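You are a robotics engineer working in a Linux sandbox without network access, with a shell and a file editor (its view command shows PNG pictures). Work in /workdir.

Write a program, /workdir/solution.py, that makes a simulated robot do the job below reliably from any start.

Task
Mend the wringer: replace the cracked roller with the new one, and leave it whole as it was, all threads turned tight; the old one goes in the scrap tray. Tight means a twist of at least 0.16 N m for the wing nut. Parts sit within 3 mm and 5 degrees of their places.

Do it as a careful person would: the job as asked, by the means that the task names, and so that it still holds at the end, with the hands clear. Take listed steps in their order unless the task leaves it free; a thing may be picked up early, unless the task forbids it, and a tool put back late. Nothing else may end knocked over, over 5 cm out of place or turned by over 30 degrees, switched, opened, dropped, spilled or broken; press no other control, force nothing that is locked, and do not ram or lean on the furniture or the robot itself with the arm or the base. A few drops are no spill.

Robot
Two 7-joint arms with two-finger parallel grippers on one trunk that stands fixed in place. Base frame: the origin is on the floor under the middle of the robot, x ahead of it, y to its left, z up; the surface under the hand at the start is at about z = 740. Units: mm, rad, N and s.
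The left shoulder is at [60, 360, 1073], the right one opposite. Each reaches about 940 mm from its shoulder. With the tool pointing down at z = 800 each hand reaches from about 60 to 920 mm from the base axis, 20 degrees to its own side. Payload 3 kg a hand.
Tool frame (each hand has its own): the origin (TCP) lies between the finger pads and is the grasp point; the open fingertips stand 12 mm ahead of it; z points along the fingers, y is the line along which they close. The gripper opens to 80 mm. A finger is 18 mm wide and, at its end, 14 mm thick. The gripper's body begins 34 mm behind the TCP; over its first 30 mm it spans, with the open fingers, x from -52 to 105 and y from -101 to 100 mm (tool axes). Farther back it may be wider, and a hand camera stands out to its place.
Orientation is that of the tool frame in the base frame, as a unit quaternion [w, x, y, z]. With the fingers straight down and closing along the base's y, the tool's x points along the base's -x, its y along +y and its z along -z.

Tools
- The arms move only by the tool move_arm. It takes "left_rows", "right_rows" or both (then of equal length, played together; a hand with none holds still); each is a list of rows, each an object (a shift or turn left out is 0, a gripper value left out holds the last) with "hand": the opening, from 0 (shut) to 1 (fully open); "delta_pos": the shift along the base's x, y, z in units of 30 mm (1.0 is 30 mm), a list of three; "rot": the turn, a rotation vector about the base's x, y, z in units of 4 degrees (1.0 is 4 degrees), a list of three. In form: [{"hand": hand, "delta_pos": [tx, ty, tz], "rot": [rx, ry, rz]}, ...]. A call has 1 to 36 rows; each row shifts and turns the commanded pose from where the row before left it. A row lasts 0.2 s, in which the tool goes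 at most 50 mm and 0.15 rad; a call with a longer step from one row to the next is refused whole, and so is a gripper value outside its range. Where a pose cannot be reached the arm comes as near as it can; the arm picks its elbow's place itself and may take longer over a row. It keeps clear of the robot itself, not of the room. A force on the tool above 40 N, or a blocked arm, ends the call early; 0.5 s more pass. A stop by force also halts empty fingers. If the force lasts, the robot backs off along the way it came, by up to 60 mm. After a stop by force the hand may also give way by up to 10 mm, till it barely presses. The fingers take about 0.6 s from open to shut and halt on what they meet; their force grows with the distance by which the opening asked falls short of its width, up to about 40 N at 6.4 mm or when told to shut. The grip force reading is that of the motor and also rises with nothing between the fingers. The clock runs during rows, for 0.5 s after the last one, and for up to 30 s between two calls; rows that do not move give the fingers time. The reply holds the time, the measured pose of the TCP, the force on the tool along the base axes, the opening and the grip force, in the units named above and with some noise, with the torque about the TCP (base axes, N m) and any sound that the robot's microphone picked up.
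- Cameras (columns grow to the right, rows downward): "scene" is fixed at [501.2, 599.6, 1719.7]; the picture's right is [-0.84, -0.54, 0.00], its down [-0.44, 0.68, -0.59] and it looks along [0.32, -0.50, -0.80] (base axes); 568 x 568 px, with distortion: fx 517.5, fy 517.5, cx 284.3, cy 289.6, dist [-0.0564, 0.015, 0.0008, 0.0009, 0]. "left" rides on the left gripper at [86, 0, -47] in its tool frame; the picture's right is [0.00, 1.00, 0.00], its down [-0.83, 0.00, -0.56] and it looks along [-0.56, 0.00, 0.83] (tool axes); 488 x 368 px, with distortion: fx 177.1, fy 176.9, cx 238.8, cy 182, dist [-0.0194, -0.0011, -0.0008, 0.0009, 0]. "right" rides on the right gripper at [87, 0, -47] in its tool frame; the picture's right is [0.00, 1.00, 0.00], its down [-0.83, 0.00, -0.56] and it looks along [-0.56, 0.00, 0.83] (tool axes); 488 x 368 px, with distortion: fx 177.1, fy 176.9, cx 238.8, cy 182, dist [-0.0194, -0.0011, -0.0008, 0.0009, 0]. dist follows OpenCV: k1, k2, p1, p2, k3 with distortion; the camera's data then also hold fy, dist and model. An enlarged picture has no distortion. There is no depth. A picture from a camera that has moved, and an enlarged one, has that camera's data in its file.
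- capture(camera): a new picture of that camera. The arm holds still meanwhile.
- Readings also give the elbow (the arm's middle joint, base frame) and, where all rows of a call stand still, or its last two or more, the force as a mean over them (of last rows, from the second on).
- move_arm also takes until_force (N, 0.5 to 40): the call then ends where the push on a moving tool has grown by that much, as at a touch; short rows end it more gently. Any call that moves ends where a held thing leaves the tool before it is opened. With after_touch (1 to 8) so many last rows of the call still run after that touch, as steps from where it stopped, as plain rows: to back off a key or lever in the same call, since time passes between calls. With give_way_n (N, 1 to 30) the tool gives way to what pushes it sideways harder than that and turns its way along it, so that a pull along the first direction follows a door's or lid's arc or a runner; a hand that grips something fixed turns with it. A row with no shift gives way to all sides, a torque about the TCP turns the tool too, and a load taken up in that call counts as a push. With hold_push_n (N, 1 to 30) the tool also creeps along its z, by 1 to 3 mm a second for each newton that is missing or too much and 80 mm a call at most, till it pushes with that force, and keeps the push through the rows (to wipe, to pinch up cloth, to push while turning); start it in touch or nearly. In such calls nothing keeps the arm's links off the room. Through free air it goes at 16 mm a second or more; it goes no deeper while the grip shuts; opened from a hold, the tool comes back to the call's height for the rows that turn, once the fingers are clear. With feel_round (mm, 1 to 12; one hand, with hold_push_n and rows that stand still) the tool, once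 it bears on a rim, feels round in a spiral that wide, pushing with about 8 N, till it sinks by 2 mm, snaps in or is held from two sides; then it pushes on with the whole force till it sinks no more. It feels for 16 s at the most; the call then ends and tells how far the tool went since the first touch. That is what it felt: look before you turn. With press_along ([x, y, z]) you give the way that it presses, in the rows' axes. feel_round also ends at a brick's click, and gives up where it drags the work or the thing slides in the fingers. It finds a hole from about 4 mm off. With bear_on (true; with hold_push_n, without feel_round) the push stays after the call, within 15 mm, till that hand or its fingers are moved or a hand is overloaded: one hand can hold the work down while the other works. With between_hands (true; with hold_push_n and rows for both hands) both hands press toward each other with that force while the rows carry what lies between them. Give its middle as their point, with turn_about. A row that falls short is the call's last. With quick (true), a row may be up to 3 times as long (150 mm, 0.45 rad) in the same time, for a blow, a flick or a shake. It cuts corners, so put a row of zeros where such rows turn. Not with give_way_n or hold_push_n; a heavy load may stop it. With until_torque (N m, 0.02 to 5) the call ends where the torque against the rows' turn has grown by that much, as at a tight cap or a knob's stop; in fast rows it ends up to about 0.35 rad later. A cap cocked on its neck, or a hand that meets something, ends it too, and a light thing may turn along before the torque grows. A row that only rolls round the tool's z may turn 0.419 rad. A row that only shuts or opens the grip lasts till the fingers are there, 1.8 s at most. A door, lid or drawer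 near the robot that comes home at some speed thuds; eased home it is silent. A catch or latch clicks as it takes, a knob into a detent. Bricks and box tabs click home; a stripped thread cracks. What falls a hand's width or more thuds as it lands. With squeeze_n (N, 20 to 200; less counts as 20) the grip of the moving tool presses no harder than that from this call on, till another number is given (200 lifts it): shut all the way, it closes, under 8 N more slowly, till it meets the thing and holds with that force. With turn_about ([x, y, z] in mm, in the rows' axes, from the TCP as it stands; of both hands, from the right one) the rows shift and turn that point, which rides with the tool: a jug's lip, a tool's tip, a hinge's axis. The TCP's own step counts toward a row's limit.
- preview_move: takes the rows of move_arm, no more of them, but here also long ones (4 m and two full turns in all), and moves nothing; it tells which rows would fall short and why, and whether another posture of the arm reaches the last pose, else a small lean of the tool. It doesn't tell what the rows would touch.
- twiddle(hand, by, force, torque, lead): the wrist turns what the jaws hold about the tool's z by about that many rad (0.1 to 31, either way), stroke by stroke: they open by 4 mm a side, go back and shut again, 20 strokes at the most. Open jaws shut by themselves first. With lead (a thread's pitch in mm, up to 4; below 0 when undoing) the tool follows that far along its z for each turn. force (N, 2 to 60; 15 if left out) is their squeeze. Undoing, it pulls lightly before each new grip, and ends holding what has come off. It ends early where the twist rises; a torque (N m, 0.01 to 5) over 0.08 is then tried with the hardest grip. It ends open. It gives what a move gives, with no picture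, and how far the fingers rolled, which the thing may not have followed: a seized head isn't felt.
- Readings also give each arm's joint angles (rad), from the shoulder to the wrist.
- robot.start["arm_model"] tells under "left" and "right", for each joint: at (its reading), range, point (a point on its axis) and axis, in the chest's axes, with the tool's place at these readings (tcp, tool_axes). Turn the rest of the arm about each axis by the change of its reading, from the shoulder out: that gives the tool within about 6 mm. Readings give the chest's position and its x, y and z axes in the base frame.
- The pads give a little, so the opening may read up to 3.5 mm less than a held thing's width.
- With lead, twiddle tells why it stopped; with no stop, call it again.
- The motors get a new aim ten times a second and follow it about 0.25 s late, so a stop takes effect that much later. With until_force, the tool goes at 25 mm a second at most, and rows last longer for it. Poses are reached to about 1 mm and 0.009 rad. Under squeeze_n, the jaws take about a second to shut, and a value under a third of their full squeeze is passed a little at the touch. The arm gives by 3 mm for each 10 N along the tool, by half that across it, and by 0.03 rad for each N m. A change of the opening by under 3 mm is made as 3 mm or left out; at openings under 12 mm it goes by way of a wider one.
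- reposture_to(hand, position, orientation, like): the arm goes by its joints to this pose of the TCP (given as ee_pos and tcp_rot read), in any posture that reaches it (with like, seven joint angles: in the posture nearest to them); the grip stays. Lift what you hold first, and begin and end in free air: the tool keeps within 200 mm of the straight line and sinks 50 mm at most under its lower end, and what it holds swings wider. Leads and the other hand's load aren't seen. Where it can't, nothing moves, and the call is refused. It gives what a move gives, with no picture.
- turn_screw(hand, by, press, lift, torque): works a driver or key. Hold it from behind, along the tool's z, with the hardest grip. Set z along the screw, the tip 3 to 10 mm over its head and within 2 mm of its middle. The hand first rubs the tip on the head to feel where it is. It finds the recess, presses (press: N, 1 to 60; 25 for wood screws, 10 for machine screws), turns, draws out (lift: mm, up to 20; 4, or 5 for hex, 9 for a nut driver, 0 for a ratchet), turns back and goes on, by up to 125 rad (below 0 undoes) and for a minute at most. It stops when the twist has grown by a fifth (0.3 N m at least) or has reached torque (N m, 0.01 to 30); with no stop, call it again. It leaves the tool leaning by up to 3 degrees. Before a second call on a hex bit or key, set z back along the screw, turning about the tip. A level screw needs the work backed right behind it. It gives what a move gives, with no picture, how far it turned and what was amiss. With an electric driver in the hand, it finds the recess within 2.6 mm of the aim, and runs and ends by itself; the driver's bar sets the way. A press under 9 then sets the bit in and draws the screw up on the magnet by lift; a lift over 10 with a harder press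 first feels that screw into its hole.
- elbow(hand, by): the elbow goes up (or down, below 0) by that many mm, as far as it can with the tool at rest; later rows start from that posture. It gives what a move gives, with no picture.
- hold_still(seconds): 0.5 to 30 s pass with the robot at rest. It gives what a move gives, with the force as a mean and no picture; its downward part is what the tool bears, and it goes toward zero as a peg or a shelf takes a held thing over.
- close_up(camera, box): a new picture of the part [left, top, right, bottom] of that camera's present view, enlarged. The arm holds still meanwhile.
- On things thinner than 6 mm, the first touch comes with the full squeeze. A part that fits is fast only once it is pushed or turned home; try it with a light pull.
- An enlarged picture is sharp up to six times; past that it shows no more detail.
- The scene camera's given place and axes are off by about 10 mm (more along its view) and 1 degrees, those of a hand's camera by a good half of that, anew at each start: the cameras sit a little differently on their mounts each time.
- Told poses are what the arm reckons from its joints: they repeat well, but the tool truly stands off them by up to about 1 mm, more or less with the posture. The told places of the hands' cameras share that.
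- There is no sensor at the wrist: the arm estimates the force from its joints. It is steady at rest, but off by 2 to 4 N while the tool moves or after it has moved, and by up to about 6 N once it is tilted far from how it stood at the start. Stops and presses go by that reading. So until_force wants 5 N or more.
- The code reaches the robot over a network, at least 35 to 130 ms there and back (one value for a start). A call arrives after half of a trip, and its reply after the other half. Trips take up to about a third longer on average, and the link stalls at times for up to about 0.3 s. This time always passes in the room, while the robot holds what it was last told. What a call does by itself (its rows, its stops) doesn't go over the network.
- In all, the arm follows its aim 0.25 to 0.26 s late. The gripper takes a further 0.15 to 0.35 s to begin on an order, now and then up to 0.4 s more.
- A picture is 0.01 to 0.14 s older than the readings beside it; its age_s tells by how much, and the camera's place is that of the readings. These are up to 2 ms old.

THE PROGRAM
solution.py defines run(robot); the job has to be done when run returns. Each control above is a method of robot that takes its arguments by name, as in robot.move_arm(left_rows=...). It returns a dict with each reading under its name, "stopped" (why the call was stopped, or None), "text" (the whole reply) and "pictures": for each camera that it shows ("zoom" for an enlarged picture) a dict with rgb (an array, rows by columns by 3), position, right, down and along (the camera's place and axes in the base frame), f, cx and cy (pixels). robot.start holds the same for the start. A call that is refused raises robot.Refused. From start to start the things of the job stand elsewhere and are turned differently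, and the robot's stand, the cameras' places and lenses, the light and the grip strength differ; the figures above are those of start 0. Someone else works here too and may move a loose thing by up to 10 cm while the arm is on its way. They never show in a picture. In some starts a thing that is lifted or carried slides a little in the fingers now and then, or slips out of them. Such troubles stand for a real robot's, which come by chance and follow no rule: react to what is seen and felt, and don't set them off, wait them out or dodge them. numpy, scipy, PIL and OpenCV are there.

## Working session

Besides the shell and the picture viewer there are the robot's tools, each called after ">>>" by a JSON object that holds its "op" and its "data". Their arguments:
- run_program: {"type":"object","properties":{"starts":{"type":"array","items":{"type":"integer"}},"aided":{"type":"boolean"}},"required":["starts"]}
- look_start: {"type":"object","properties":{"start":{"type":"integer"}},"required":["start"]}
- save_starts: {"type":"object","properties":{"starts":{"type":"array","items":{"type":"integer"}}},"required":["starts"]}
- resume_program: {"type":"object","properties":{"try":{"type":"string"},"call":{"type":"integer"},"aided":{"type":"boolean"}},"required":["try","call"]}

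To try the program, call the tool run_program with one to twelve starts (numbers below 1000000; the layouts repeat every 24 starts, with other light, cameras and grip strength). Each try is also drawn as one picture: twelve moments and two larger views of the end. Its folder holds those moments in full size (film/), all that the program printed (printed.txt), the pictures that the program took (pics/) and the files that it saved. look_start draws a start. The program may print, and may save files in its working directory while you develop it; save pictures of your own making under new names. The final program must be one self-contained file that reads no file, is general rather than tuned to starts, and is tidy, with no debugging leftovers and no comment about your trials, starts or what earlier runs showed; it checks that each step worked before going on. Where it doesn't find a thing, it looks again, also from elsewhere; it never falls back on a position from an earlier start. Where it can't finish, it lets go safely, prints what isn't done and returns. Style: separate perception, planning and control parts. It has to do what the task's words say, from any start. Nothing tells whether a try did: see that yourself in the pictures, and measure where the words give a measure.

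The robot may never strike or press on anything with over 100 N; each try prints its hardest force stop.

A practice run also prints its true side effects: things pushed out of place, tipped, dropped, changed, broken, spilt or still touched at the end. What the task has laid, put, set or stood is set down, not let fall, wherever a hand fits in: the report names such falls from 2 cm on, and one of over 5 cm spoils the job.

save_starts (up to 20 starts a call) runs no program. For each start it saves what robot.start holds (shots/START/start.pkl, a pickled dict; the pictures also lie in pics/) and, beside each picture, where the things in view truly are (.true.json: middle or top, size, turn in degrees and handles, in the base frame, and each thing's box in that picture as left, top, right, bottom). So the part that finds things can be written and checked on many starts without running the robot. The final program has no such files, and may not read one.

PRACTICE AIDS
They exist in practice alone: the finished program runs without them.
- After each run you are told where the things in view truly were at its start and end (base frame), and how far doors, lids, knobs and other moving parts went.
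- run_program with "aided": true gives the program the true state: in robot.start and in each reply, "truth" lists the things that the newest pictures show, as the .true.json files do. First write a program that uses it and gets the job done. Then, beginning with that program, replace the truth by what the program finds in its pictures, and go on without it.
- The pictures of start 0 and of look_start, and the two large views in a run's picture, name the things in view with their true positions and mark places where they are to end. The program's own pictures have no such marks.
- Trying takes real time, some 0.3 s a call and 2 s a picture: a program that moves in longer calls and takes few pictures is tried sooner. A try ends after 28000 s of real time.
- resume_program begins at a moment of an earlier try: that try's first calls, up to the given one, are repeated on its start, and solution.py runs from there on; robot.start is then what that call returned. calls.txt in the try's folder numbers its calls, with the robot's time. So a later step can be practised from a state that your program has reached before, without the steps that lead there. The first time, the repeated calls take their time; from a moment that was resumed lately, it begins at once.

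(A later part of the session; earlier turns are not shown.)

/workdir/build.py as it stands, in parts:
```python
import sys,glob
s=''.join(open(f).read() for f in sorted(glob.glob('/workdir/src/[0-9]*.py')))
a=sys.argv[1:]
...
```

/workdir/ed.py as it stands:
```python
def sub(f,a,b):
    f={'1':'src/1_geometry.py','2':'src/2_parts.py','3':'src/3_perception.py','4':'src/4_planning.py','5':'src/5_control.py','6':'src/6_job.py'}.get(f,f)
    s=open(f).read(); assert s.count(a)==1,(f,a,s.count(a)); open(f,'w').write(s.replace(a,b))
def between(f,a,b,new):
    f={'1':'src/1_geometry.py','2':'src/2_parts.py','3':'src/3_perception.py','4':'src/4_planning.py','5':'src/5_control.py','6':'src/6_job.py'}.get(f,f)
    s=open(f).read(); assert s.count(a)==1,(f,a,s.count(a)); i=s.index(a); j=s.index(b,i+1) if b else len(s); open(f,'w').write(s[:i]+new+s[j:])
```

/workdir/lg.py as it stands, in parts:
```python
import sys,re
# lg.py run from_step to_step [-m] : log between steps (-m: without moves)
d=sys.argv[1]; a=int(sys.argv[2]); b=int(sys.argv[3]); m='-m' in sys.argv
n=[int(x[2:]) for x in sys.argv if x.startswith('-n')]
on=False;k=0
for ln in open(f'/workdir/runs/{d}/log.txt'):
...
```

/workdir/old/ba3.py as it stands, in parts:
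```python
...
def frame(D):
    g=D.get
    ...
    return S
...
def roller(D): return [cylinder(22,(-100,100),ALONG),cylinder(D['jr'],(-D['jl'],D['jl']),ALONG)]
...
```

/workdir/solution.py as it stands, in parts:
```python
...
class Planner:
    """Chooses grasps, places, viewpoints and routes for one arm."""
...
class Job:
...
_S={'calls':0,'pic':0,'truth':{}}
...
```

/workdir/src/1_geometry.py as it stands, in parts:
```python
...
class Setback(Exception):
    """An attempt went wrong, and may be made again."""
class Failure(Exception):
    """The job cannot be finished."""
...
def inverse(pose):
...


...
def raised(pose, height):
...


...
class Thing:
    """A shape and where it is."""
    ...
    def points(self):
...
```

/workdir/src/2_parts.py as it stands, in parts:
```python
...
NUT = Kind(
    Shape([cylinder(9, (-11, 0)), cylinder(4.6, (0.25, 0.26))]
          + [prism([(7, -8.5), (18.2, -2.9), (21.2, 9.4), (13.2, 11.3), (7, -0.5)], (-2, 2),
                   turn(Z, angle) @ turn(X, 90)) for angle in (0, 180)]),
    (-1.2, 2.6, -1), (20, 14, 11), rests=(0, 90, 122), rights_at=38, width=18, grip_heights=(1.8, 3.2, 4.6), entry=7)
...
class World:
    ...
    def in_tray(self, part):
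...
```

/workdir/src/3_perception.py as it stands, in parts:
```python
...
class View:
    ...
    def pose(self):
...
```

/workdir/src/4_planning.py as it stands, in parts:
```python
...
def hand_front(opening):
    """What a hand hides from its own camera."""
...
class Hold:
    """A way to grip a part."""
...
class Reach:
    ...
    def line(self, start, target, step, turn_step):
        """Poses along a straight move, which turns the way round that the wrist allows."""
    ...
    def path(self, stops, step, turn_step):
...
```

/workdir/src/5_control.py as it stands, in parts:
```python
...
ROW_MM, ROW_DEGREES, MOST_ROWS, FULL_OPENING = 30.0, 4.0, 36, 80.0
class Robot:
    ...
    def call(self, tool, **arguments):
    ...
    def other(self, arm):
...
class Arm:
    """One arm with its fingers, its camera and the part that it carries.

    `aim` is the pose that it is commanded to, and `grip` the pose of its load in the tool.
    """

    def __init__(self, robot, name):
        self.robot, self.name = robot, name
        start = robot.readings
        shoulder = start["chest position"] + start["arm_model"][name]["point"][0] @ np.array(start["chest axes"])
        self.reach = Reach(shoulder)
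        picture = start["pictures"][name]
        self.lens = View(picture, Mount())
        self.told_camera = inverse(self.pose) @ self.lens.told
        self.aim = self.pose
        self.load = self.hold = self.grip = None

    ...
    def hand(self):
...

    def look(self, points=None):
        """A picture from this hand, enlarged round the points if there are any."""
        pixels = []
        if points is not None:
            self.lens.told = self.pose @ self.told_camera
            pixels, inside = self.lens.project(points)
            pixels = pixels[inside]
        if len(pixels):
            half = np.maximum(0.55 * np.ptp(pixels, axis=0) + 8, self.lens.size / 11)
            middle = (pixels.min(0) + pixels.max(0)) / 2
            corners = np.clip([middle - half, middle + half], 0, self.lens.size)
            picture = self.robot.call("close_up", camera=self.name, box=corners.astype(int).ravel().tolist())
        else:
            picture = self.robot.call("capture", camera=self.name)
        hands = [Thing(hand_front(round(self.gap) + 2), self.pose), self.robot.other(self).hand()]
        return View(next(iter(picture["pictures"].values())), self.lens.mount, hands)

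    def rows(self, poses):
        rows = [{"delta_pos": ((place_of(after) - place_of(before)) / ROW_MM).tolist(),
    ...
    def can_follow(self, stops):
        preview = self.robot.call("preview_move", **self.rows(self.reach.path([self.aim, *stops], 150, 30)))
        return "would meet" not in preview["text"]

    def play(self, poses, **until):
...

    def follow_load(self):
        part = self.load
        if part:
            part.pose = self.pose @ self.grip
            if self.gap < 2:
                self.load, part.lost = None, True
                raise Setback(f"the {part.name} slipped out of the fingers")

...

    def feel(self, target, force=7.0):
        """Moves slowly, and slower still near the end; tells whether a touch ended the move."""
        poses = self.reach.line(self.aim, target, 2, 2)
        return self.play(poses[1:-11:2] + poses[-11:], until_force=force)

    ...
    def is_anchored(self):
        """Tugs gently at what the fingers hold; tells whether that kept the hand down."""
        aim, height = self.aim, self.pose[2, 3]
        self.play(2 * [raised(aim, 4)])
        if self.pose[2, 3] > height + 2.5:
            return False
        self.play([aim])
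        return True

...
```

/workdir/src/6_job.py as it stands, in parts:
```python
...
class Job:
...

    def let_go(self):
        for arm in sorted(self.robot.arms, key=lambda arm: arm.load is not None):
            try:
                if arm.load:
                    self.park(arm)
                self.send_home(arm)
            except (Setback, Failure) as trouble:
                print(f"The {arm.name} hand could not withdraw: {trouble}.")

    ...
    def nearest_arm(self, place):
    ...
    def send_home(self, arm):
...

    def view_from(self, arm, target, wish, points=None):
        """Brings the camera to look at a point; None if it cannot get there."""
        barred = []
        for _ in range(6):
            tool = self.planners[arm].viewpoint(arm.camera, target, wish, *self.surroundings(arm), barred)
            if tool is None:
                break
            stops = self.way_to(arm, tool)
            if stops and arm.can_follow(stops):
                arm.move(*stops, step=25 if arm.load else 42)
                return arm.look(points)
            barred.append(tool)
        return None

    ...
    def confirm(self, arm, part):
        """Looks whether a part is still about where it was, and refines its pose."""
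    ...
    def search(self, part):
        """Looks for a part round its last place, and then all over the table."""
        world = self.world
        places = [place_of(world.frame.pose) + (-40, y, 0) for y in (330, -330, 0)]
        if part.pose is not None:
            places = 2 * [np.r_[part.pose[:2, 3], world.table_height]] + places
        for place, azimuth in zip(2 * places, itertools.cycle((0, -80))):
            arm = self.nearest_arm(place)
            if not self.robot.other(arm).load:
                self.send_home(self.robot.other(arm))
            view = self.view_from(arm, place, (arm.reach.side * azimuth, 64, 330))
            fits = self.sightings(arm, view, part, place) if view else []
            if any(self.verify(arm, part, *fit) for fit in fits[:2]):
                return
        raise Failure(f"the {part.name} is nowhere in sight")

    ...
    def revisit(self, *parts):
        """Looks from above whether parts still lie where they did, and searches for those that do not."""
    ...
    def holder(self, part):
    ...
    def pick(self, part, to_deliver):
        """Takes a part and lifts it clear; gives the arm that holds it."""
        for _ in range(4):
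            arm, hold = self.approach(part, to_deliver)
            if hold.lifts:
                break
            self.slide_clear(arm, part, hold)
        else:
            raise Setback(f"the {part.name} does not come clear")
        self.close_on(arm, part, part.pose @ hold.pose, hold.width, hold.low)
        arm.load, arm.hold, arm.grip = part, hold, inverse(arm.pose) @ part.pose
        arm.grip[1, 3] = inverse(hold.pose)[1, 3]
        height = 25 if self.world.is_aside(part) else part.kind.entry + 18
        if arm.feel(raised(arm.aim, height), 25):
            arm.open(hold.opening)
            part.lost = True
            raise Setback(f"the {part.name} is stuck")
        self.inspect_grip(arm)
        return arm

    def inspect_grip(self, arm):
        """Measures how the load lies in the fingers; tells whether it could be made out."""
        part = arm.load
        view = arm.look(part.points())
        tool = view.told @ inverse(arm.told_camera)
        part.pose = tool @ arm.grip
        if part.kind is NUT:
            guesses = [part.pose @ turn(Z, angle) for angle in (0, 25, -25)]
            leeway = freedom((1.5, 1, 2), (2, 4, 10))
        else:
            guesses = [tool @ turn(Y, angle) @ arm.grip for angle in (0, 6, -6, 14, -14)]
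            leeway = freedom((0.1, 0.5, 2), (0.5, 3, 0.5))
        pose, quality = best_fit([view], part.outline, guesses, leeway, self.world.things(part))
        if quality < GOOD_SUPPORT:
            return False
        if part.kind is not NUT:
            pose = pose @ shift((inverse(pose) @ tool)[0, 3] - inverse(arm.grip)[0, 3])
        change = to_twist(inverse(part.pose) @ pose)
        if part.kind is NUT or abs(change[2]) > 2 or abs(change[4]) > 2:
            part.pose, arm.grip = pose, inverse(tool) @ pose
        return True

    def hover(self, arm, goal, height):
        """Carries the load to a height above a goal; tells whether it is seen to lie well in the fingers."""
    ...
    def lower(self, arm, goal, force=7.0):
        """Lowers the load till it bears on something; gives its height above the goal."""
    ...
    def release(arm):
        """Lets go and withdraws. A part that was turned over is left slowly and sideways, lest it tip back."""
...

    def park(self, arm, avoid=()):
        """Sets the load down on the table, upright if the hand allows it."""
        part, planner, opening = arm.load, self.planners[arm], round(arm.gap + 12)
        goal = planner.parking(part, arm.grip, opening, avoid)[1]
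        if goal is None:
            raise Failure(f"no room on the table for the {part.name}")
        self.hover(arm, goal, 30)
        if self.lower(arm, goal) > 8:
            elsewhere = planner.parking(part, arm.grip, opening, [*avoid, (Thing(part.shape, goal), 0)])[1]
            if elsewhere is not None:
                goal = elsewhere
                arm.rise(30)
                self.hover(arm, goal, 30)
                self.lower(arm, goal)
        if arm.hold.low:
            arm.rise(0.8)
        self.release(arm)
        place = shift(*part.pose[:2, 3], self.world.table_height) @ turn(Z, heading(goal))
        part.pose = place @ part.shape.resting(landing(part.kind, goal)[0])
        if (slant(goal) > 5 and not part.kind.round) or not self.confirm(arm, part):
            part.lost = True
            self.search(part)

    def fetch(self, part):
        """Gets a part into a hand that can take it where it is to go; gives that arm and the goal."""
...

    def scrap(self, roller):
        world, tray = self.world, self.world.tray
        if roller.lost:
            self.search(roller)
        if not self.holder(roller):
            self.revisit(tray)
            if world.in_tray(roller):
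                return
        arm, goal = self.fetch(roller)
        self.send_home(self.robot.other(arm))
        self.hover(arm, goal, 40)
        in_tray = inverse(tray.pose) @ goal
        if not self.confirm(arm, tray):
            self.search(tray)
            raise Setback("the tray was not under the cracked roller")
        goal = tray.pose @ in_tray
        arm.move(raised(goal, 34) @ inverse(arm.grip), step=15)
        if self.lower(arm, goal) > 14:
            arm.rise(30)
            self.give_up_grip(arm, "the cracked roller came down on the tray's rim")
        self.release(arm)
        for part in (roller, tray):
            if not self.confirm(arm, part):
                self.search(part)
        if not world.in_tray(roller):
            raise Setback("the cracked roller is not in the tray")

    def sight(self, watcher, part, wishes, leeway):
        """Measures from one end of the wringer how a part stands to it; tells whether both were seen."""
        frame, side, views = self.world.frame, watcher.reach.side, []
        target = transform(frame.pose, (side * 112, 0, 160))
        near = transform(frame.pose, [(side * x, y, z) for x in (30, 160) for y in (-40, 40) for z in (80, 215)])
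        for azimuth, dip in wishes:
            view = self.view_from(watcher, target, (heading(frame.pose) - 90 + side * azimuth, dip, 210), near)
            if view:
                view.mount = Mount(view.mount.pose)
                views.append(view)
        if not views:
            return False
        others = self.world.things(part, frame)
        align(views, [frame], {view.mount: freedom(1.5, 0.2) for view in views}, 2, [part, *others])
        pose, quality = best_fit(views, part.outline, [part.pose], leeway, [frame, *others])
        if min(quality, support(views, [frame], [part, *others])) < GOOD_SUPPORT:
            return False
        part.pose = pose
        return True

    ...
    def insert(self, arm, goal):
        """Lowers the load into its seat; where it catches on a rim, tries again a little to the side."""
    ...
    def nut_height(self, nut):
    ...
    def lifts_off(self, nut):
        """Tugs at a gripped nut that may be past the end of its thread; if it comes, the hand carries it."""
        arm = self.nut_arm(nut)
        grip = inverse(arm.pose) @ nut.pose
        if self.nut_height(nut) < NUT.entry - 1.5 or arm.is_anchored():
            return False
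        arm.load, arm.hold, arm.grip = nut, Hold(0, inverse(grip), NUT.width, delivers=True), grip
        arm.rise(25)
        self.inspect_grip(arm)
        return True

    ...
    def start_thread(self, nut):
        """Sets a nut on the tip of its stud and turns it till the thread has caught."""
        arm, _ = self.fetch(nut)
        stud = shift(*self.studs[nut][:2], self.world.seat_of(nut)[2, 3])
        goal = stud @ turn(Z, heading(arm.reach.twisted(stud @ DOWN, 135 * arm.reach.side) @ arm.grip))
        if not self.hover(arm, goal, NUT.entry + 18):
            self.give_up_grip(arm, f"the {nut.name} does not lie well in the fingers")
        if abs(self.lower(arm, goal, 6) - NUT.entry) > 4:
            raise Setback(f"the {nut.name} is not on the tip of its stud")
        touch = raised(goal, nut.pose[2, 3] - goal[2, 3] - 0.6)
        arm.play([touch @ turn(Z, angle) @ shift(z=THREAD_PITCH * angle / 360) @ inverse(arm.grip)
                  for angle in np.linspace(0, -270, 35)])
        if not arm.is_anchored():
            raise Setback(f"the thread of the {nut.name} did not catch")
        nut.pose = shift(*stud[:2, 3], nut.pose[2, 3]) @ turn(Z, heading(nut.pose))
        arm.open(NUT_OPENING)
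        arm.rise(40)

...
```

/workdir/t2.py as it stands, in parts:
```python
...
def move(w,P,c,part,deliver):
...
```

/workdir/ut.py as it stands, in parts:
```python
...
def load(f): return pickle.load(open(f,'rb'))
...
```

```bash
cd /workdir; cp -r src old/src_v7; cat > /tmp/e1.py <<'E'
import sys; sys.path.insert(0,'/workdir')
from ed import *
sub('5','''    def look(self, points=None):
        """A picture from this hand, enlarged round the points if there are any."""''','''    def look(self, points=None, at_load=False):
        """A picture from this hand, enlarged round the points if there are any."""''')
sub('5','''        hands = [Thing(hand_front(round(self.gap) + 2), self.pose), self.robot.other(self).hand()]
''','''        hands = [Thing(hand_front(round(self.gap) + 2), self.pose), self.robot.other(self).hand()]
        if self.load and not at_load:
            hands.append(Thing(self.load.shape, self.load.pose))
''')
sub('6','view = arm.look(part.points())\n        tool','view = arm.look(part.points(), at_load=True)\n        tool')
sub('5','''        preview = self.robot.call("preview_move", **self.rows(self.reach.path([self.aim, *stops], 150, 30)))
        return "would meet" not in preview["text"]
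''','''        poses = self.reach.path([self.aim, *stops], 150, 30)
        stride = len(poses) // MOST_ROWS + 1
        preview = self.robot.call("preview_move", **self.rows(poses[(len(poses) - 1) % stride::stride]))
        return "would meet" not in preview["text"]
''')
sub('5','''    def feel(self, target, force=7.0):
        """Moves slowly, and slower still near the end; tells whether a touch ended the move."""
        poses = self.reach.line(self.aim, target, 2, 2)''','''    def feel(self, target, force=7.0, step=2.0):
        """Moves slowly, and slower still near the end; tells whether a touch ended the move."""
        poses = self.reach.line(self.aim, target, step, 2)''')
sub('5','if self.pose[2, 3] > height + 2.5:','if self.pose[2, 3] > height + 0.9:')
sub('6','''        if abs(self.lower(arm, goal, 6) - NUT.entry) > 4:
            raise Setback(f"the {nut.name} is not on the tip of its stud")
        touch = raised(goal, nut.pose[2, 3] - goal[2, 3] - 0.6)
''','''        arm.move(raised(goal, NUT.entry + 5) @ inverse(arm.grip), step=10)
        touched = arm.feel(raised(goal, NUT.entry - 7) @ inverse(arm.grip), 6, step=0.8)
        if not touched or self.nut_height(nut) > NUT.entry + 2.5:
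            raise Setback(f"the {nut.name} is not on the tip of its stud")
        touch = raised(goal, self.nut_height(nut) - 0.6)
''')
between('6','''    def scrap(self, roller):''','''    def sight(self, watcher''','''    def bring_over_tray(self, roller):
        """Holds the cracked roller over the tray; gives the arm, and the goal in the tray's frame."""
        arm, goal = self.fetch(roller)
        self.send_home(self.robot.other(arm))
        self.hover(arm, goal, 36)
        return arm, inverse(self.world.tray.pose) @ goal

    def scrap(self, roller):
        world, tray = self.world, self.world.tray
        if roller.lost:
            self.search(roller)
        if tray.lost or not self.holder(roller):
            self.revisit(tray)
        if world.in_tray(roller) and not self.holder(roller):
            return
        arm, goal = self.bring_over_tray(roller)
        if not self.confirm(arm, tray):
            self.revisit(tray)
            arm, goal = self.bring_over_tray(roller)
        arm.move(raised(tray.pose @ goal, 32) @ inverse(arm.grip), step=15)
        if self.lower(arm, tray.pose @ goal) > 14:
            tray.lost = True
            raise Setback("the cracked roller came down on the tray's rim")
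        self.release(arm)
        for part in (roller, tray):
            if not self.confirm(arm, part):
                self.search(part)
        if not world.in_tray(roller):
            raise Setback("the cracked roller is not in the tray")

''')
sub('6','''        arm = self.nearest_arm(place)
        self.send_home(self.robot.other(arm))
        view = self.view_from(arm, place, (0, 64, 260), parts[0].points())''','''        view = self.view_from(self.scout(place), place, (0, 64, 260), parts[0].points())''')
sub('6','''            arm = self.nearest_arm(place)
            if not self.robot.other(arm).load:
                self.send_home(self.robot.other(arm))
            view = self.view_from(arm, place, (arm.reach.side''','''            arm = self.scout(place)
            view = self.view_from(arm, place, (arm.reach.side''')
sub('6','''    def view_from(self, arm''','''    def scout(self, place):
        """The arm that is to look at a place; the other makes way unless it holds something."""
        arm = self.nearest_arm(place)
        if not self.robot.other(arm).load:
            self.send_home(self.robot.other(arm))
        return arm

    def view_from(self, arm''')
E
python3 /tmp/e1.py; cat ed.py; cat build.py; grep -n "def scrap" -B10 -A30 src/6_job.py | tail -15
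```

```text
def sub(f,a,b):
    f={'1':'src/1_geometry.py','2':'src/2_parts.py','3':'src/3_perception.py','4':'src/4_planning.py','5':'src/5_control.py','6':'src/6_job.py'}.get(f,f)
    s=open(f).read(); assert s.count(a)==1,(f,a,s.count(a)); open(f,'w').write(s.replace(a,b))
def between(f,a,b,new):
    f={'1':'src/1_geometry.py','2':'src/2_parts.py','3':'src/3_perception.py','4':'src/4_planning.py','5':'src/5_control.py','6':'src/6_job.py'}.get(f,f)
    s=open(f).read(); assert s.count(a)==1,(f,a,s.count(a)); i=s.index(a); j=s.index(b,i+1) if b else len(s); open(f,'w').write(s[:i]+new+s[j:])
import sys,glob
s=''.join(open(f).read() for f in sorted(glob.glob('/workdir/src/[0-9]*.py')))
a=sys.argv[1:]
if a[:1]!=['final']:
    h=open('/workdir/harness.py').read()
    for x in a:
        k,v=x.split('=')
        if k=='resume':
            d,n=v.split(':'); h=h.replace('RESUME=None',f'RESUME=({d!r},{n})')
            import pickle; print('resume at call',pickle.load(open(f'/workdir/runs/{d}/state{n}.pkl','rb'))['calls'])
        if k in('seq','drill'): h=h.replace(k.upper()+'=None',f'{k.upper()}=[{v}]')
        if k=='stop': h=h.replace('STOP=None',f'STOP={v}')
    s+=h
open('/workdir/solution.py','w').write(s); compile(s,'solution.py','exec'); print(len(s.split('\n')),'lines')
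489-        self.release(arm)
490-        for part in (roller, tray):
491-            if not self.confirm(arm, part):
492-                self.search(part)
493-        if not world.in_tray(roller):
494-            raise Setback("the cracked roller is not in the tray")
495-
496-    def sight(self, watcher, part, wishes, leeway):
497-        """Measures from one end of the wringer how a part stands to it; tells whether both were seen."""
498-        frame, side, views = self.world.frame, watcher.reach.side, []
499-        target = transform(frame.pose, (side * 112, 0, 160))
500-        near = transform(frame.pose, [(side * x, y, z) for x in (30, 160) for y in (-40, 40) for z in (80, 215)])
501-        for azimuth, dip in wishes:
502-            view = self.view_from(watcher, target, (heading(frame.pose) - 90 + side * azimuth, dip, 210), near)
503-            if view:
```

```bash
cd /workdir; cat > /tmp/e2.py <<'E'
import sys; sys.path.insert(0,'/workdir')
from ed import *
sub('5','''    `aim` is the pose that it is commanded to, and `grip` the pose of its load in the tool.
''','''    `aim` is the pose that it is commanded to, `grip` the pose of its load in the tool, and `source`
    the pose that the load was taken from.
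''')
sub('5','self.load = self.hold = self.grip = None','self.load = self.hold = self.grip = self.source = None')
sub('5','''    def follow_load(self):''','''    def take(self, part, hold):
        """Notes that the shut fingers have a part."""
        self.load, self.hold, self.source = part, hold, part.pose
        self.grip = inverse(self.pose) @ part.pose

    def follow_load(self):''')
sub('6','''        arm.load, arm.hold, arm.grip = part, hold, inverse(arm.pose) @ part.pose
''','''        arm.take(part, hold)
''')
sub('6','''        grip = inverse(arm.pose) @ nut.pose
        if self.nut_height(nut) < NUT.entry - 1.5 or arm.is_anchored():
            return False
        arm.load, arm.hold, arm.grip = nut, Hold(0, inverse(grip), NUT.width, delivers=True), grip
''','''        hold = Hold(0, inverse(nut.pose) @ arm.pose, NUT.width, delivers=True)
        if self.nut_height(nut) < NUT.entry - 1.5 or arm.is_anchored():
            return False
        nut.pose = arm.pose @ inverse(hold.pose)
        arm.take(nut, hold)
''')
sub('6','''        if goal is None:
            raise Failure(f"no room on the table for the {part.name}")
''','''        if goal is None:
            self.put_back(arm)
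            raise Setback(f"no room on the table for the {part.name}")
''')
sub('6','''    def park(self, arm, avoid=()):''','''    def put_back(self, arm):
        part = arm.load
        self.hover(arm, arm.source, part.kind.entry + 18)
        self.lower(arm, arm.source)
        self.release(arm)
        self.confirm(arm, part)

    def park(self, arm, avoid=()):''')
sub('6','''    def let_go(self):
        for arm in sorted(self.robot.arms, key=lambda arm: arm.load is not None):
''','''    def let_go(self):
        """Sets down what the hands hold and withdraws them, with a second try for each."""
        for arm in 2 * sorted(self.robot.arms, key=lambda arm: arm.load is not None):
''')
E
python3 /tmp/e2.py; python3 build.py resume=044_start115:5 stop=6
```

```text
resume at call 234
2264 lines
```

>>> {"op": "resume_program", "data": {"try": "044_start115", "call": 234}}

```text
start 115: the program ran to its end; ended at 460 s after 22 calls; force stops 0; side effects: none; picture: runs/045_start115/film.png
truly, at the start (base frame, mm): new roller middle [705.0, 256.0, 768.0], turned 165.0 degrees; bearing yoke middle [770.0, -50.0, 875.0], turned -90.0 degrees; pressure bar middle [770.0, -50.0, 906.0], turned -90.0 degrees; wing nut middle [770.0, 84.0, 926.0], turned -90.0 degrees; wing nut middle [770.0, -184.0, 926.0], turned -90.0 degrees; cracked roller middle [770.0, -50.0, 844.0], turned -90.0 degrees; scrap top [773.0, -372.0, 744.0], turned -11.0 degrees
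truly, at the end (base frame, mm): new roller middle [705.0, 256.0, 768.0], turned 165.0 degrees; bearing yoke middle [628.0, -71.0, 763.0], turned -90.0 degrees; pressure bar middle [797.0, -514.0, 748.0], turned 165.0 degrees; wing nut middle [651.0, 122.0, 751.0], turned 120.0 degrees; wing nut middle [675.0, -537.0, 751.0], turned -75.0 degrees; cracked roller middle [773.0, -373.0, 766.0], turned 168.0 degrees; scrap top [774.0, -372.0, 744.0], turned -11.0 degrees; scrap tray middle [774.0, -372.0, 752.0], turned -11.0 degrees; wringer crank middle [770.0, -68.0, 797.0], turned to -0.1 degrees (shut 0.0, open 360.0)
truly, parts that move: wringer crank turns from 0 (shut) to 360 (open) degrees: 0 at the start, -0.1 to 0 on the way, -0.1 at the end
The wringer is mended.
```

```bash
cd /workdir; python3 lg.py 045_start115 5 5 | cut -c1-170; python3 build.py resume=044_start109:9 stop=11
```

```text
STEP 5 put the cracked roller in the scrap tray call 234 t=413.4
 preview ['stopped', 'every row is in reach', 'pictures'] every row is in reach
 .236 t418 r n17 [737. -372.1 924.5] y-0.3 F[-0.3 -0.1 -1.6] Tz0.03 g34.0 j7=-0.05
 fit1 revisit tray q=0.90 [772.5 -372.5 740.6|168.6 p0.9 r0.0] from [767.1 -369.3 740.4|169.5 p0.1 r0.2] n1 0.1s
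 .238 t423 r n1 [737.1 -371.9 924.7] y-0.3 F[-0.2 0. -1.7] Tz0.03 g65.9 j7=-0.05
 .239 t427 r n17 [763. -38.7 914.5] y89.9 F[1.3 -1.2 -0.5] Tz0.09 g65.9 j7=-1.01
 fit2 confirm roller q=0.88 [769.3 -50.2 844.6|89.9 p-0.0 r-6.0] from [770.2 -50.6 844.3|90.0 p-0.0 r-6.0] n1 0.1s
 .241 t428 r n4 [766. -38.7 876.9] y89.9 F[0.5 -0.7 -0.9] Tz0.26 g65.9 j7=-1.01
 .242 t432 r n13 [768.9 -39.1 845.4] y89.9 F[0.9 0. 0.9] Tz0.23 g65.9 j7=-1.00
 .243 t434 r n1 [769.1 -39.2 845.6] y89.9 F[0.7 -0.3 0.6] Tz0.18 g43.5 j7=-1.01
 .244 t439 r n25 [769.4 -38.6 920.5] y89.9 F[1.2 -0.2 -6.4] Tz0.10 g43.5 j7=-1.02
 fit3 inspect_grip roller q=0.99 [769.8 -49.8 920.0|90.0 p-0.0 r-6.0] from [769.9 -49.8 919.8|89.9 p0.1 r-6.0] n5 0.5s
 .246 t449 r n36 [762.7 -363.5 821.7] y10.4 F[0.5 0.6 -5.5] Tz0.15 g43.5 j7=-0.22
 .247 t450 r n5 [784.3 -374.2 802.4] y-11.3 F[1.1 -0.8 -5.5] Tz0.10 g43.5 j7=0.09
 fit4 inspect_grip roller q=0.93 [773.4 -372.0 801.8|-11.3 p-0.7 r0.3] from [773.4 -372.1 801.8|-11.3 p-0.7 r0.2] n5 0.4s
 .249 t452 r n2 [784.3 -374.2 802.4] y-11.3 F[1.1 -0.8 -5.3] Tz0.09 g43.5 j7=0.09
 fit5 confirm tray q=0.89 [772.4 -373.2 740.6|168.4 p0.9 r0.0] from [772.5 -372.5 740.6|168.6 p0.9 r0.0] n1 0.1s
 .251 t453 r n2 [784.4 -375. 799.3] y-11.8 F[0.8 -0.1 -5.1] Tz0.07 g43.5 j7=0.10
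 .252 t456 r n16 [784.1 -375.9 767.5] y-11.9 F[-0.2 -0.8 -2.4] Tz0.03 g43.3 j7=0.10 STOP14 force; the commanded pose now lies on the row's line, as far along as
 .253 t458 r n1 [784.2 -375.9 767.8] y-11.9 F[-0.5 -0.6 -0.4] Tz0.02 g55.2 j7=0.10
 .254 t459 r n6 [784.4 -375.3 837.6] y-11.9 F[0.3 -0.4 -2.5] Tz0.09 g55.2 j7=0.11
 fit6 confirm roller q=0.97 [773.4 -372.8 767.4|-11.9 p-0.7 r-0.3] from [773.3 -373.6 766.6|-12.0 p-0.7 r-0.3] n2 0.2s
 fit7 confirm tray q=0.80 [775.8 -373.1 740.2|168.1 p1.0 r0.0] from [772.4 -373.2 740.6|168.4 p0.9 r0.0] n1 0.1s
 done [773.4 -372.8 767.4|-11.9 p-0.7 r-0.3] truth []
The wringer is mended.
resume at call 348
2264 lines
```

>>> {"op": "resume_program", "data": {"try": "044_start109", "call": 348}}

```text
start 109: the program ran to its end; ended at 887 s after 156 calls; force stops 0; side effects: none; picture: runs/046_start109/film.png
truly, at the start (base frame, mm): new roller middle [639.0, 444.0, 767.0], turned 134.0 degrees; bearing yoke middle [720.0, 100.0, 875.0], turned -90.0 degrees; pressure bar middle [720.0, 100.0, 906.0], turned -90.0 degrees; wing nut middle [720.0, 234.0, 926.0], turned -90.0 degrees; wing nut middle [720.0, -34.0, 926.0], turned -90.0 degrees; cracked roller middle [720.0, 100.0, 844.0], turned -90.0 degrees; scrap top [736.0, -223.0, 744.0], turned -14.0 degrees; wringer crank middle [720.0, 82.0, 797.0], turned to 0.0 degrees (shut 0.0, open 360.0); scrap tray middle [736.0, -223.0, 752.0], turned -14.0 degrees
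truly, at the end (base frame, mm): new roller middle [719.0, 100.0, 844.0], turned 90.0 degrees; bearing yoke middle [721.0, 99.0, 875.0], turned -90.0 degrees; pressure bar middle [721.0, 99.0, 906.0], turned -90.0 degrees; wing nut middle [720.0, 234.0, 928.0], turned 31.0 degrees; wing nut middle [720.0, -34.0, 928.0], turned -19.0 degrees; cracked roller middle [737.0, -225.0, 766.0], turned 164.0 degrees; scrap top [736.0, -223.0, 744.0], turned -15.0 degrees; wringer crank middle [720.0, 82.0, 797.0], turned to -0.8 degrees (shut 0.0, open 360.0); scrap tray middle [736.0, -223.0, 752.0], turned -15.0 degrees
truly, parts that move: wringer crank turns from 0 (shut) to 360 (open) degrees: 0 at the start, -0.8 to 0 on the way, -0.8 at the end
The wringer is mended.
```

```bash
cd /workdir; ls runs | tail -3; python3 /tmp/th.py 'runs/046_start*/log.txt'; python3 lg.py 046_start109 9 9 | cut -c1-170 | sed -n 10,30p; grep -n "put_back\|def take\|height + 0.9" src/*.py
```

```text
044_start119
045_start115
046_start109
046_start109 9 363 hover 939.7 touch 935.6 row 10 F[-0.6, -1.0, -0.5] g 17.0>16.8>16.8 end 934.9 dxy 0.4 0.5 rise 0.0 0.98 79.1 p0.4 r-0.2 
046_start109 10 457 hover 939.8 touch 935.3 row 10 F[0.6, -0.5, 0.1] g 17.0>17.0>17.0 end 934.0 dxy -1.8 -0.3 rise 0.1 0.97 26.0 p0.0 r0.4 
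 .357 t628 l n12 [603.8 272.5 777.8] y-60.3 F[-0.8 0.4 -1.5] Tz-0.08 g17.0 j7=-0.63
 fit2 inspect_grip nut q=0.93 [603.9 271.5 774.4|-60.4 p0.3 r-0.4] from [604.6 271.7 773.4|-60.2 p0.1 r-0.7] n3 0.4s
 .359 t636 l n34 [719. 232.8 953. ] y79.3 F[-1. 2.1 -1.8] Tz-0.04 g17.0 j7=1.57
 fit3 inspect_grip nut q=0.98 [719.0 232.8 949.5|79.1 p0.4 r-0.2] from [719.0 232.5 949.7|79.2 p0.2 r-0.3] n3 0.5s
 .361 t638 l n2 [717.9 232. 954. ] y79.3 F[-0.7 1.6 -1.9] Tz-0.01 g17.0 j7=1.57
 .362 t639 l n3 [718.6 232.5 939.7] y78.8 F[-1.6 -0.8 0.2] Tz0.02 g17.0 j7=1.56
 .363 t642 l n13 [719.2 232.4 935.6] y78.9 F[-0.6 -1. -0.5] Tz0.08 g16.8 j7=1.56 STOP10 force; the commanded pose now lies on the row's line, as far along as t
 .364 t649 l n35 [719.6 232.9 934.9] y169.3 F[2.4 2.3 0. ] Tz-0.06 g16.8 j7=-2.82
 .365 t650 l n2 [719.6 232.9 934.9] y169.3 F[5. 1.4 -7.6] Tz-0.04 g16.8 j7=-2.82
 .366 t651 l n1 [719.6 232.9 934.9] y169.3 F[2.4 2.3 0.1] Tz-0.04 g16.8 j7=-2.82
 .367 t652 l n1 [719.6 233. 934.8] y169.3 F[-1.5 -0.3 0.4] Tz-0.07 g53.6 j7=-2.82
 .368 t654 l n4 [718.9 231.5 975. ] y169.3 F[-0.1 0.1 -1.3] Tz0.14 g53.6 j7=-2.84
 .369 t656 l n9 [719.3 232.3 984.1] y-145.8 F[-0.9 0.5 -0.1] Tz-0.05 g53.6 j7=-2.13
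 .371 t658 l n8 [719.2 231.9 984.1] y34.4 F[-1.8 1.3 -0.9] Tz-0.02 g53.6 j7=0.83
 fit4 take_hold nut q=0.99 [719.3 232.4 930.9|-21.2 p-0.1 r-0.3] from [719.2 232.5 931.4|169.3 p0.0 r0.0] n6 1.3s
 .373 t662 l n8 [718.6 231.7 960.9] y-21.2 F[-1.7 1. 0.3] Tz0.04 g53.6 j7=-0.07
 .374 t665 l n14 [719.1 231.8 929. ] y-21.0 F[-1.3 1.5 -0.4] Tz-0.06 g53.6 j7=-0.06
 .375 t667 l n1 [719.1 233. 928.2] y-21.0 F[-1.2 4.4 -0.1] Tz-0.05 g17.2 j7=-0.06
 .376 t669 l n6 [719.5 233.1 927.8] y-146.2 F[3.4 1.8 0. ] Tz0.02 g17.2 j7=-2.08
 .377 t670 l n1 [718.9 232.1 928. ] y-145.9 F[0.7 0.2 0. ] Tz0.04 g54.3 j7=-2.08
 .378 t672 l n8 [719.1 232.8 928. ] y34.6 F[-0.1 0.5 -1.9] Tz0.03 g54.3 j7=0.84
src/5_control.py:116:    def take(self, part, hold):
src/5_control.py:164:        if self.pose[2, 3] > height + 0.9:
src/6_job.py:418:    def put_back(self, arm):
src/6_job.py:430:            self.put_back(arm)
src/6_job.py:465:    def take_off(self, part):
src/6_job.py:571:    def take_hold(self, nut, way):
```

```bash
cd /workdir; python3 build.py resume=044_start119:4 stop=6; cat >> solution.py <<'E'

_cf=Job.confirm
def _cf2(self,arm,part):
    if part is self.world.tray and arm.load and not _S.get('forced'):
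        _S['forced']=1; part.lost=True; print('TRACE forced tray miss'); return False
    return _cf(self,arm,part)
Job.confirm=_cf2
_pk=Planner.parking
def _pk2(self,part,grip,opening,avoid=()):
    if sys._getframe(1).f_code.co_name=='park' and not _S.get('forced2'):
        _S['forced2']=1; print('TRACE forced no room'); return np.inf,None
    return _pk(self,part,grip,opening,avoid)
Planner.parking=_pk2
E
```

```text
resume at call 219
2264 lines
```

>>> {"op": "resume_program", "data": {"try": "044_start119", "call": 219}}

```text
start 119: the program ran to its end; ended at 521 s after 88 calls; force stops 0; side effects: none; picture: runs/047_start119/film.png
truly, at the start (base frame, mm): new roller middle [790.0, 278.0, 770.0], turned 0.0 degrees; bearing yoke middle [720.0, -50.0, 875.0], turned -90.0 degrees; pressure bar middle [720.0, -50.0, 906.0], turned -90.0 degrees; wing nut middle [720.0, 84.0, 926.0], turned -90.0 degrees; wing nut middle [720.0, -184.0, 926.0], turned -90.0 degrees; cracked roller middle [720.0, -50.0, 844.0], turned -90.0 degrees; scrap top [788.0, -403.0, 744.0], turned -1.0 degrees; wringer crank middle [720.0, -68.0, 797.0], turned to 0.0 degrees (shut 0.0, open 360.0)
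truly, at the end (base frame, mm): new roller middle [790.0, 278.0, 770.0], turned 0.0 degrees; bearing yoke middle [568.0, -46.0, 763.0], turned -90.0 degrees; pressure bar middle [759.0, -585.0, 748.0], turned -180.0 degrees; wing nut middle [604.0, 148.0, 751.0], turned 105.0 degrees; wing nut middle [628.0, -262.0, 751.0], turned 0.0 degrees; cracked roller middle [795.0, -404.0, 766.0], turned 179.0 degrees; scrap top [789.0, -403.0, 744.0], turned -1.0 degrees; scrap tray middle [789.0, -403.0, 752.0], turned -1.0 degrees; wringer crank middle [720.0, -68.0, 797.0], turned to -0.3 degrees (shut 0.0, open 360.0)
truly, parts that move: wringer crank turns from 0 (shut) to 360 (open) degrees: 0 at the start, -0.3 to 0 on the way, -0.3 at the end
TRACE forced no room
Setback (take off the bearing yoke): no room on the table for the bearing yoke.
TRACE forced tray miss
Setback (put the cracked roller in the scrap tray): the cracked roller slipped out of the fingers.
The wringer is mended.
```

```bash
cd /workdir; python3 lg.py 047_start119 4 5 | cut -c1-150
```

```text
STEP 4 take off the bearing yoke call 219 t=367.9
 .220 t376 r n18 [719.5 -49.6 958.8] y89.8 F[2.2 -2.8 -1.5] Tz-0.08 g45.6 j7=-1.02
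 fit1 confirm yoke q=0.84 [719.5 -49.3 874.9|90.0 p0.1 r-0.1] from [719.9 -49.5 875.1|90.0 p0.1 r-0.0] n1 0.1s
 .222 t377 r n4 [719.3 -49.7 921.1] y89.8 F[2.2 -0.5 -1.3] Tz-0.01 g45.6 j7=-1.01
 .223 t381 r n14 [719.3 -49.9 888.6] y89.7 F[1.6 -1.1 -1.9] Tz-0.01 g45.6 j7=-1.00
 .224 t382 r n1 [719.4 -49.9 888.8] y89.8 F[2.4 -1.4 -2. ] Tz0.06 g21.9 j7=-1.01
 .225 t386 r n17 [719.3 -49.8 934.5] y89.7 F[1.9 -1.3 -2.4] Tz-0.05 g21.9 j7=-1.01
 fit2 inspect_grip yoke q=0.98 [718.7 -50.2 919.7|90.1 p-0.6 r-0.3] from [718.9 -48.6 920.7|89.9 p0.1 r-0.1] n5 0.6s
TRACE forced no room
 .227 t388 r n4 [719.2 -49.8 934.4] y89.8 F[1.9 -1.4 -2.6] Tz-0.06 g21.9 j7=-1.01
 fit3 inspect_grip yoke q=0.97 [718.7 -50.2 919.5|90.1 p-0.6 r-0.2] from [718.9 -48.6 920.5|89.9 p0.1 r-0.1] n5 0.7s
 .229 t390 r n2 [719.2 -49.8 934.4] y89.7 F[1.8 -1.2 -2.7] Tz-0.04 g21.9 j7=-1.01
 .230 t394 r n19 [719.8 -50.1 889. ] y89.8 F[1.5 -1.2 -0.9] Tz0.00 g21.9 j7=-1.01 STOP17 force; the commanded pose now lies on the row's line, as far 
 .231 t395 r n1 [719.8 -50.1 888.9] y89.8 F[1.6 -1.2 -0.9] Tz0.00 g34.0 j7=-1.01
 .232 t397 r n6 [718.8 -50.4 958.3] y89.8 F[1.3 -0.8 -1.9] Tz0.06 g34.0 j7=-1.02
 fit4 confirm yoke q=0.87 [720.2 -49.6 874.8|89.8 p0.1 r-0.1] from [719.9 -49.5 875.1|90.0 p0.1 r-0.1] n1 0.1s
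Setback (take off the bearing yoke): no room on the table for the bearing yoke.
 .234 t398 l n1 [559.7 399.5 1090.5] y0.5 F[-0.2 -0.4 0.3] Tz-0.11 g54.3 j7=-0.08
 .235 t399 r n1 [718.9 -50.4 958.2] y89.8 F[1.4 -0.9 -2. ] Tz0.06 g54.0 j7=-1.02
 .236 t400 r n4 [718.7 -50.6 1003.7] y89.8 F[1.5 0.5 -0.7] Tz-0.07 g54.0 j7=-1.03
 .237 t405 r n1 [718.7 -50.6 1003.5] y89.8 F[1.5 0.4 -0.5] Tz-0.06 g44.0 j7=-1.03
 .238 t406 r n5 [719.6 -50. 958.5] y89.8 F[1.2 -2.6 -2.3] Tz0.06 g44.0 j7=-1.02
 fit5 confirm yoke q=0.88 [720.5 -49.5 874.7|89.8 p0.0 r-0.0] from [720.2 -49.6 874.8|89.8 p0.1 r-0.1] n1 0.1s
 .240 t408 r n4 [720. -49.7 920.2] y89.8 F[2.6 -0.8 -1.8] Tz0.00 g44.0 j7=-1.01
 .241 t411 r n13 [719.9 -49.4 888.3] y89.8 F[1.5 -1. -0.5] Tz0.00 g44.0 j7=-1.00
 .242 t412 r n1 [720.3 -49.6 888.2] y89.8 F[1.1 -0.3 0. ] Tz-0.06 g21.9 j7=-1.01
 .243 t416 r n17 [720.6 -49.7 933.9] y89.8 F[3.9 -0.6 -3.5] Tz-0.02 g21.9 j7=-1.02
 fit6 inspect_grip yoke q=0.95 [719.8 -49.1 919.7|90.1 p-0.6 r-0.1] from [720.0 -49.1 920.5|89.8 p0.2 r-0.1] n5 0.9s
 .245 t423 r n19 [567.6 -45.4 806. ] y89.8 F[0.9 -1. -1.9] Tz0.00 g21.9 j7=-0.83
 fit7 inspect_grip yoke q=0.95 [567.5 -44.3 792.7|89.8 p0.1 r-0.0] from [567.2 -44.3 792.6|89.8 p0.2 r-0.1] n5 0.7s
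 .247 t424 r n2 [568.4 -45.8 807.1] y89.8 F[1.7 -1.1 -1.9] Tz0.03 g21.9 j7=-0.82
 .248 t428 r n16 [568.4 -45. 776.3] y89.8 F[2.1 -0.3 -1.1] Tz0.03 g21.9 j7=-0.81 STOP14 force; the commanded pose now lies on the row's line, as far a
 .249 t429 r n1 [568.3 -45. 776.3] y89.8 F[2.1 -0.3 -1.2] Tz0.03 g34.0 j7=-0.81
 .250 t430 r n6 [568. -45.6 846.7] y89.8 F[4.3 -2.8 -2.2] Tz-0.02 g34.0 j7=-0.85
 fit8 confirm yoke q=1.00 [568.2 -44.8 763.4|89.8 p-0.2 r-0.0] from [568.5 -44.9 763.1|90.0 p0.0 r0.0] n1 0.1s
 done [568.2 -44.8 763.4|89.8 p-0.2 r-0.0] truth []
STEP 5 put the cracked roller in the scrap tray call 251 t=430.4
 preview ['stopped', 'every row is in reach', 'pictures'] every row is in reach
 .253 t435 r n17 [748.5 -401.5 929.5] y0.3 F[3. -0.9 -1. ] Tz-0.05 g34.0 j7=-0.08
 fit9 revisit tray q=0.92 [788.0 -402.8 741.0|-1.2 p-1.1 r0.0] from [786.8 -404.7 741.2|-1.9 p-1.6 r0.0] n1 0.1s
 .255 t442 r n1 [748.4 -401.3 929.6] y0.3 F[2.7 -0.9 -0.9] Tz-0.05 g65.9 j7=-0.08
 .256 t446 r n17 [719.8 -37.5 914.1] y90.1 F[3. -0.6 -1. ] Tz0.00 g65.9 j7=-1.00
 fit10 confirm roller q=1.00 [719.1 -50.2 844.5|90.1 p0.4 r0.0] from [719.9 -49.4 844.1|90.0 p0.1 r0.0] n1 0.1s
 .258 t448 r n4 [718.3 -38.5 877.4] y90.2 F[1.5 0.7 -1.6] Tz0.00 g65.9 j7=-1.00
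 .259 t451 r n13 [719.1 -38.6 845.1] y90.2 F[0.4 -1.7 0.4] Tz0.01 g65.9 j7=-0.99
 .260 t452 r n1 [719.2 -38.6 845.3] y90.2 F[0.5 -1.6 0.4] Tz0.01 g43.5 j7=-0.99
 .261 t458 r n25 [718.8 -38.5 920.5] y90.2 F[2. -2.5 -6.9] Tz-0.03 g43.2 j7=-1.01
 fit11 inspect_grip roller q=0.98 [718.8 -49.6 918.2|90.1 p0.5 r0.1] from [718.8 -49.6 919.7|90.1 p0.5 r0.0] n5 0.5s
 .263 t468 r n36 [770.6 -393.8 821.3] y14.2 F[2.4 -2.1 -7.3] Tz-0.05 g43.2 j7=-0.32
 .264 t469 r n4 [800. -403.2 803.2] y-1.0 F[0.2 -0.7 -5.9] Tz0.07 g43.2 j7=-0.09
 fit12 inspect_grip roller q=0.87 [788.6 -402.7 801.1|-1.0 p-1.0 r0.1] from [788.6 -402.6 802.6|-1.0 p-1.0 r0.0] n5 0.4s
 .266 t470 r n2 [799.8 -403.2 803.2] y-1.0 F[0.3 -0.6 -5.7] Tz0.06 g43.2 j7=-0.09
TRACE forced tray miss
 .268 t473 r n14 [756.7 -531.9 904.4] y-0.3 F[1.4 -1.6 -1. ] Tz-0.02 g0.0 j7=-0.27 STOP10 the held thing left the tool
Setback (put the cracked roller in the scrap tray): the cracked roller slipped out of the fingers.
 .269 t475 r n1 [756.8 -531.8 904.7] y-0.3 F[1.6 -1.8 -1. ] Tz-0.04 g54.0 j7=-0.27
 .270 t476 r n5 [761.6 -531.3 949.8] y-0.3 F[3.2 -2.5 -1.9] Tz0.00 g54.0 j7=-0.26
 .272 t478 r n6 [676.1 -528. 992.1] y0.2 F[2. 0. -0.6] Tz-0.01 g54.0 j7=-0.28
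 fit13 sightings roller q=0.93 [744.0 -519.7 763.1|0.1 p0.5 r-0.2] from [753.0 -519.8 762.1|0.0 p0.0 r0.0] n1 0.1s
 fit14 sightings roller q=0.30 [804.3 -426.1 761.9|-1.3 p-0.2 r0.0] from [805.0 -423.8 762.1|0.0 p0.0 r0.0] n1 0.1s
 fit15 sightings roller q=0.15 [664.5 -267.5 762.2|121.8 p-0.0 r0.0] from [665.0 -267.8 762.1|122.7 p0.0 r0.0] n1 0.1s
 fit16 sightings roller q=0.30 [622.9 -577.8 765.2|-179.1 p-2.9 r0.1] from [625.0 -591.8 762.1|173.3 p0.0 r0.0] n1 0.1s
 .279 t482 r n13 [717.5 -583.8 966.4] y70.3 F[2.1 -1.5 0.5] Tz-0.07 g54.0 j7=-1.51
 fit17 <genexpr> roller q=0.91 [744.0 -519.9 762.8|-0.1 p0.4 r-0.4] from [744.0 -519.7 763.1|0.1 p0.5 r-0.2] n1 0.2s
 .282 t486 r n13 [748.9 -398.6 930.4] y-0.2 F[2.5 -1.1 -0.8] Tz-0.09 g54.0 j7=-0.08
 fit18 revisit tray q=0.94 [788.0 -402.9 741.0|-1.2 p-0.9 r0.0] from [788.0 -402.8 741.0|-1.2 p-1.1 r0.0] n1 0.1s
 .284 t488 r n1 [748.9 -398.8 930.4] y-0.1 F[2.4 -1.2 -0.8] Tz-0.09 g65.9 j7=-0.08
 .285 t490 r n7 [743.3 -504.6 831.9] y-0.3 F[1.9 -1.3 -1.6] Tz-0.08 g65.9 j7=-0.08
 fit19 confirm roller q=0.98 [744.1 -520.1 763.4|-0.0 p-0.0 r-12.0] from [744.0 -519.9 762.7|-0.1 p0.4 r-12.0] n2 0.2s
 .287 t492 r n4 [744. -513.5 796.1] y-0.3 F[0.8 -1.2 -0.4] Tz0.03 g65.9 j7=-0.08
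 .288 t495 r n14 [743.8 -520.1 764. ] y-0.3 F[1.5 -1.8 -1.7] Tz-0.02 g65.9 j7=-0.09
 .289 t497 r n1 [744.1 -519.7 763.8] y0.2 F[-0.8 -0.4 -0.2] Tz-0.05 g43.2 j7=-0.09
 .290 t500 r n12 [744.4 -520.5 787.9] y0.2 F[0.6 -1.9 -6.2] Tz0.01 g43.2 j7=-0.10
 fit20 inspect_grip roller q=0.97 [744.5 -520.4 786.9|0.0 p0.2 r-12.0] from [744.4 -520.5 787.4|0.0 p-0.1 r-12.1] n5 0.3s
 .292 t503 r n10 [788.9 -403.2 802.6] y-0.7 F[2. -0.8 -5.7] Tz0.08 g43.2 j7=-0.08
 fit21 inspect_grip roller q=0.87 [788.9 -403.1 801.9|-0.5 p-0.7 r0.3] from [788.9 -403.1 802.3|-0.9 p-1.1 r0.0] n5 0.4s
 .294 t504 r n2 [787.8 -403.1 803.3] y-1.3 F[2.3 -0.8 -5.5] Tz0.12 g43.2 j7=-0.07
 fit22 confirm tray q=0.00 [788.0 -402.9 741.0|-1.2 p-0.9 r0.0] from [788.0 -402.9 741.0|-1.2 p-0.9 r0.0] n1 0.0s
 .297 t508 r n14 [748.8 -559.6 930.1] y-0.2 F[2.4 0.7 -5.1] Tz0.01 g42.9 j7=-0.29
 fit23 revisit tray q=0.96 [787.6 -404.1 741.0|-1.4 p-0.8 r0.0] from [788.0 -402.9 741.0|-1.2 p-0.9 r0.0] n1 0.1s
 .299 t512 r n14 [787.8 -404. 802.7] y-1.1 F[2.5 -2.2 -5.4] Tz0.03 g42.9 j7=-0.07
 fit24 inspect_grip roller q=0.92 [787.6 -403.8 798.4|-1.0 p-2.0 r-0.0] from [788.0 -403.8 802.6|-1.2 p-0.6 r0.0] n5 0.5s
 .301 t513 r n2 [788.6 -404.3 808.4] y-1.6 F[1.7 -1.5 -5.6] Tz0.04 g42.9 j7=-0.06
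 .302 t514 r n2 [787.6 -403.9 804.2] y-1.6 F[2.1 -1.4 -5.7] Tz-0.01 g42.9 j7=-0.06
 .303 t518 r n16 [788.6 -404.1 771.3] y-1.6 F[2.6 -2. -1.9] Tz0.03 g42.9 j7=-0.06 STOP14 force; the commanded pose now lies on the row's line, as far 
 .304 t519 r n1 [788.3 -403.9 771.3] y-1.1 F[3.2 -2.3 1. ] Tz0.09 g55.1 j7=-0.07
 .305 t521 r n6 [788. -403.9 840.8] y-1.1 F[2.2 -1.2 -1.2] Tz-0.02 g55.1 j7=-0.07
 fit25 confirm roller q=0.98 [793.3 -404.5 767.0|-1.2 p-0.1 r-0.1] from [788.6 -404.1 766.6|-1.6 p-0.5 r-0.1] n2 0.2s
 fit26 confirm tray q=0.98 [785.4 -403.3 741.5|-1.4 p-0.1 r0.1] from [787.6 -404.1 741.0|-1.4 p-0.8 r0.0] n1 0.1s
 done [793.3 -404.5 767.0|-1.2 p-0.1 r-0.1] truth []
The wringer is mended.
```

```bash
cd /workdir; python3 build.py; cp -r src old/src_v8
```

```text
2264 lines
```

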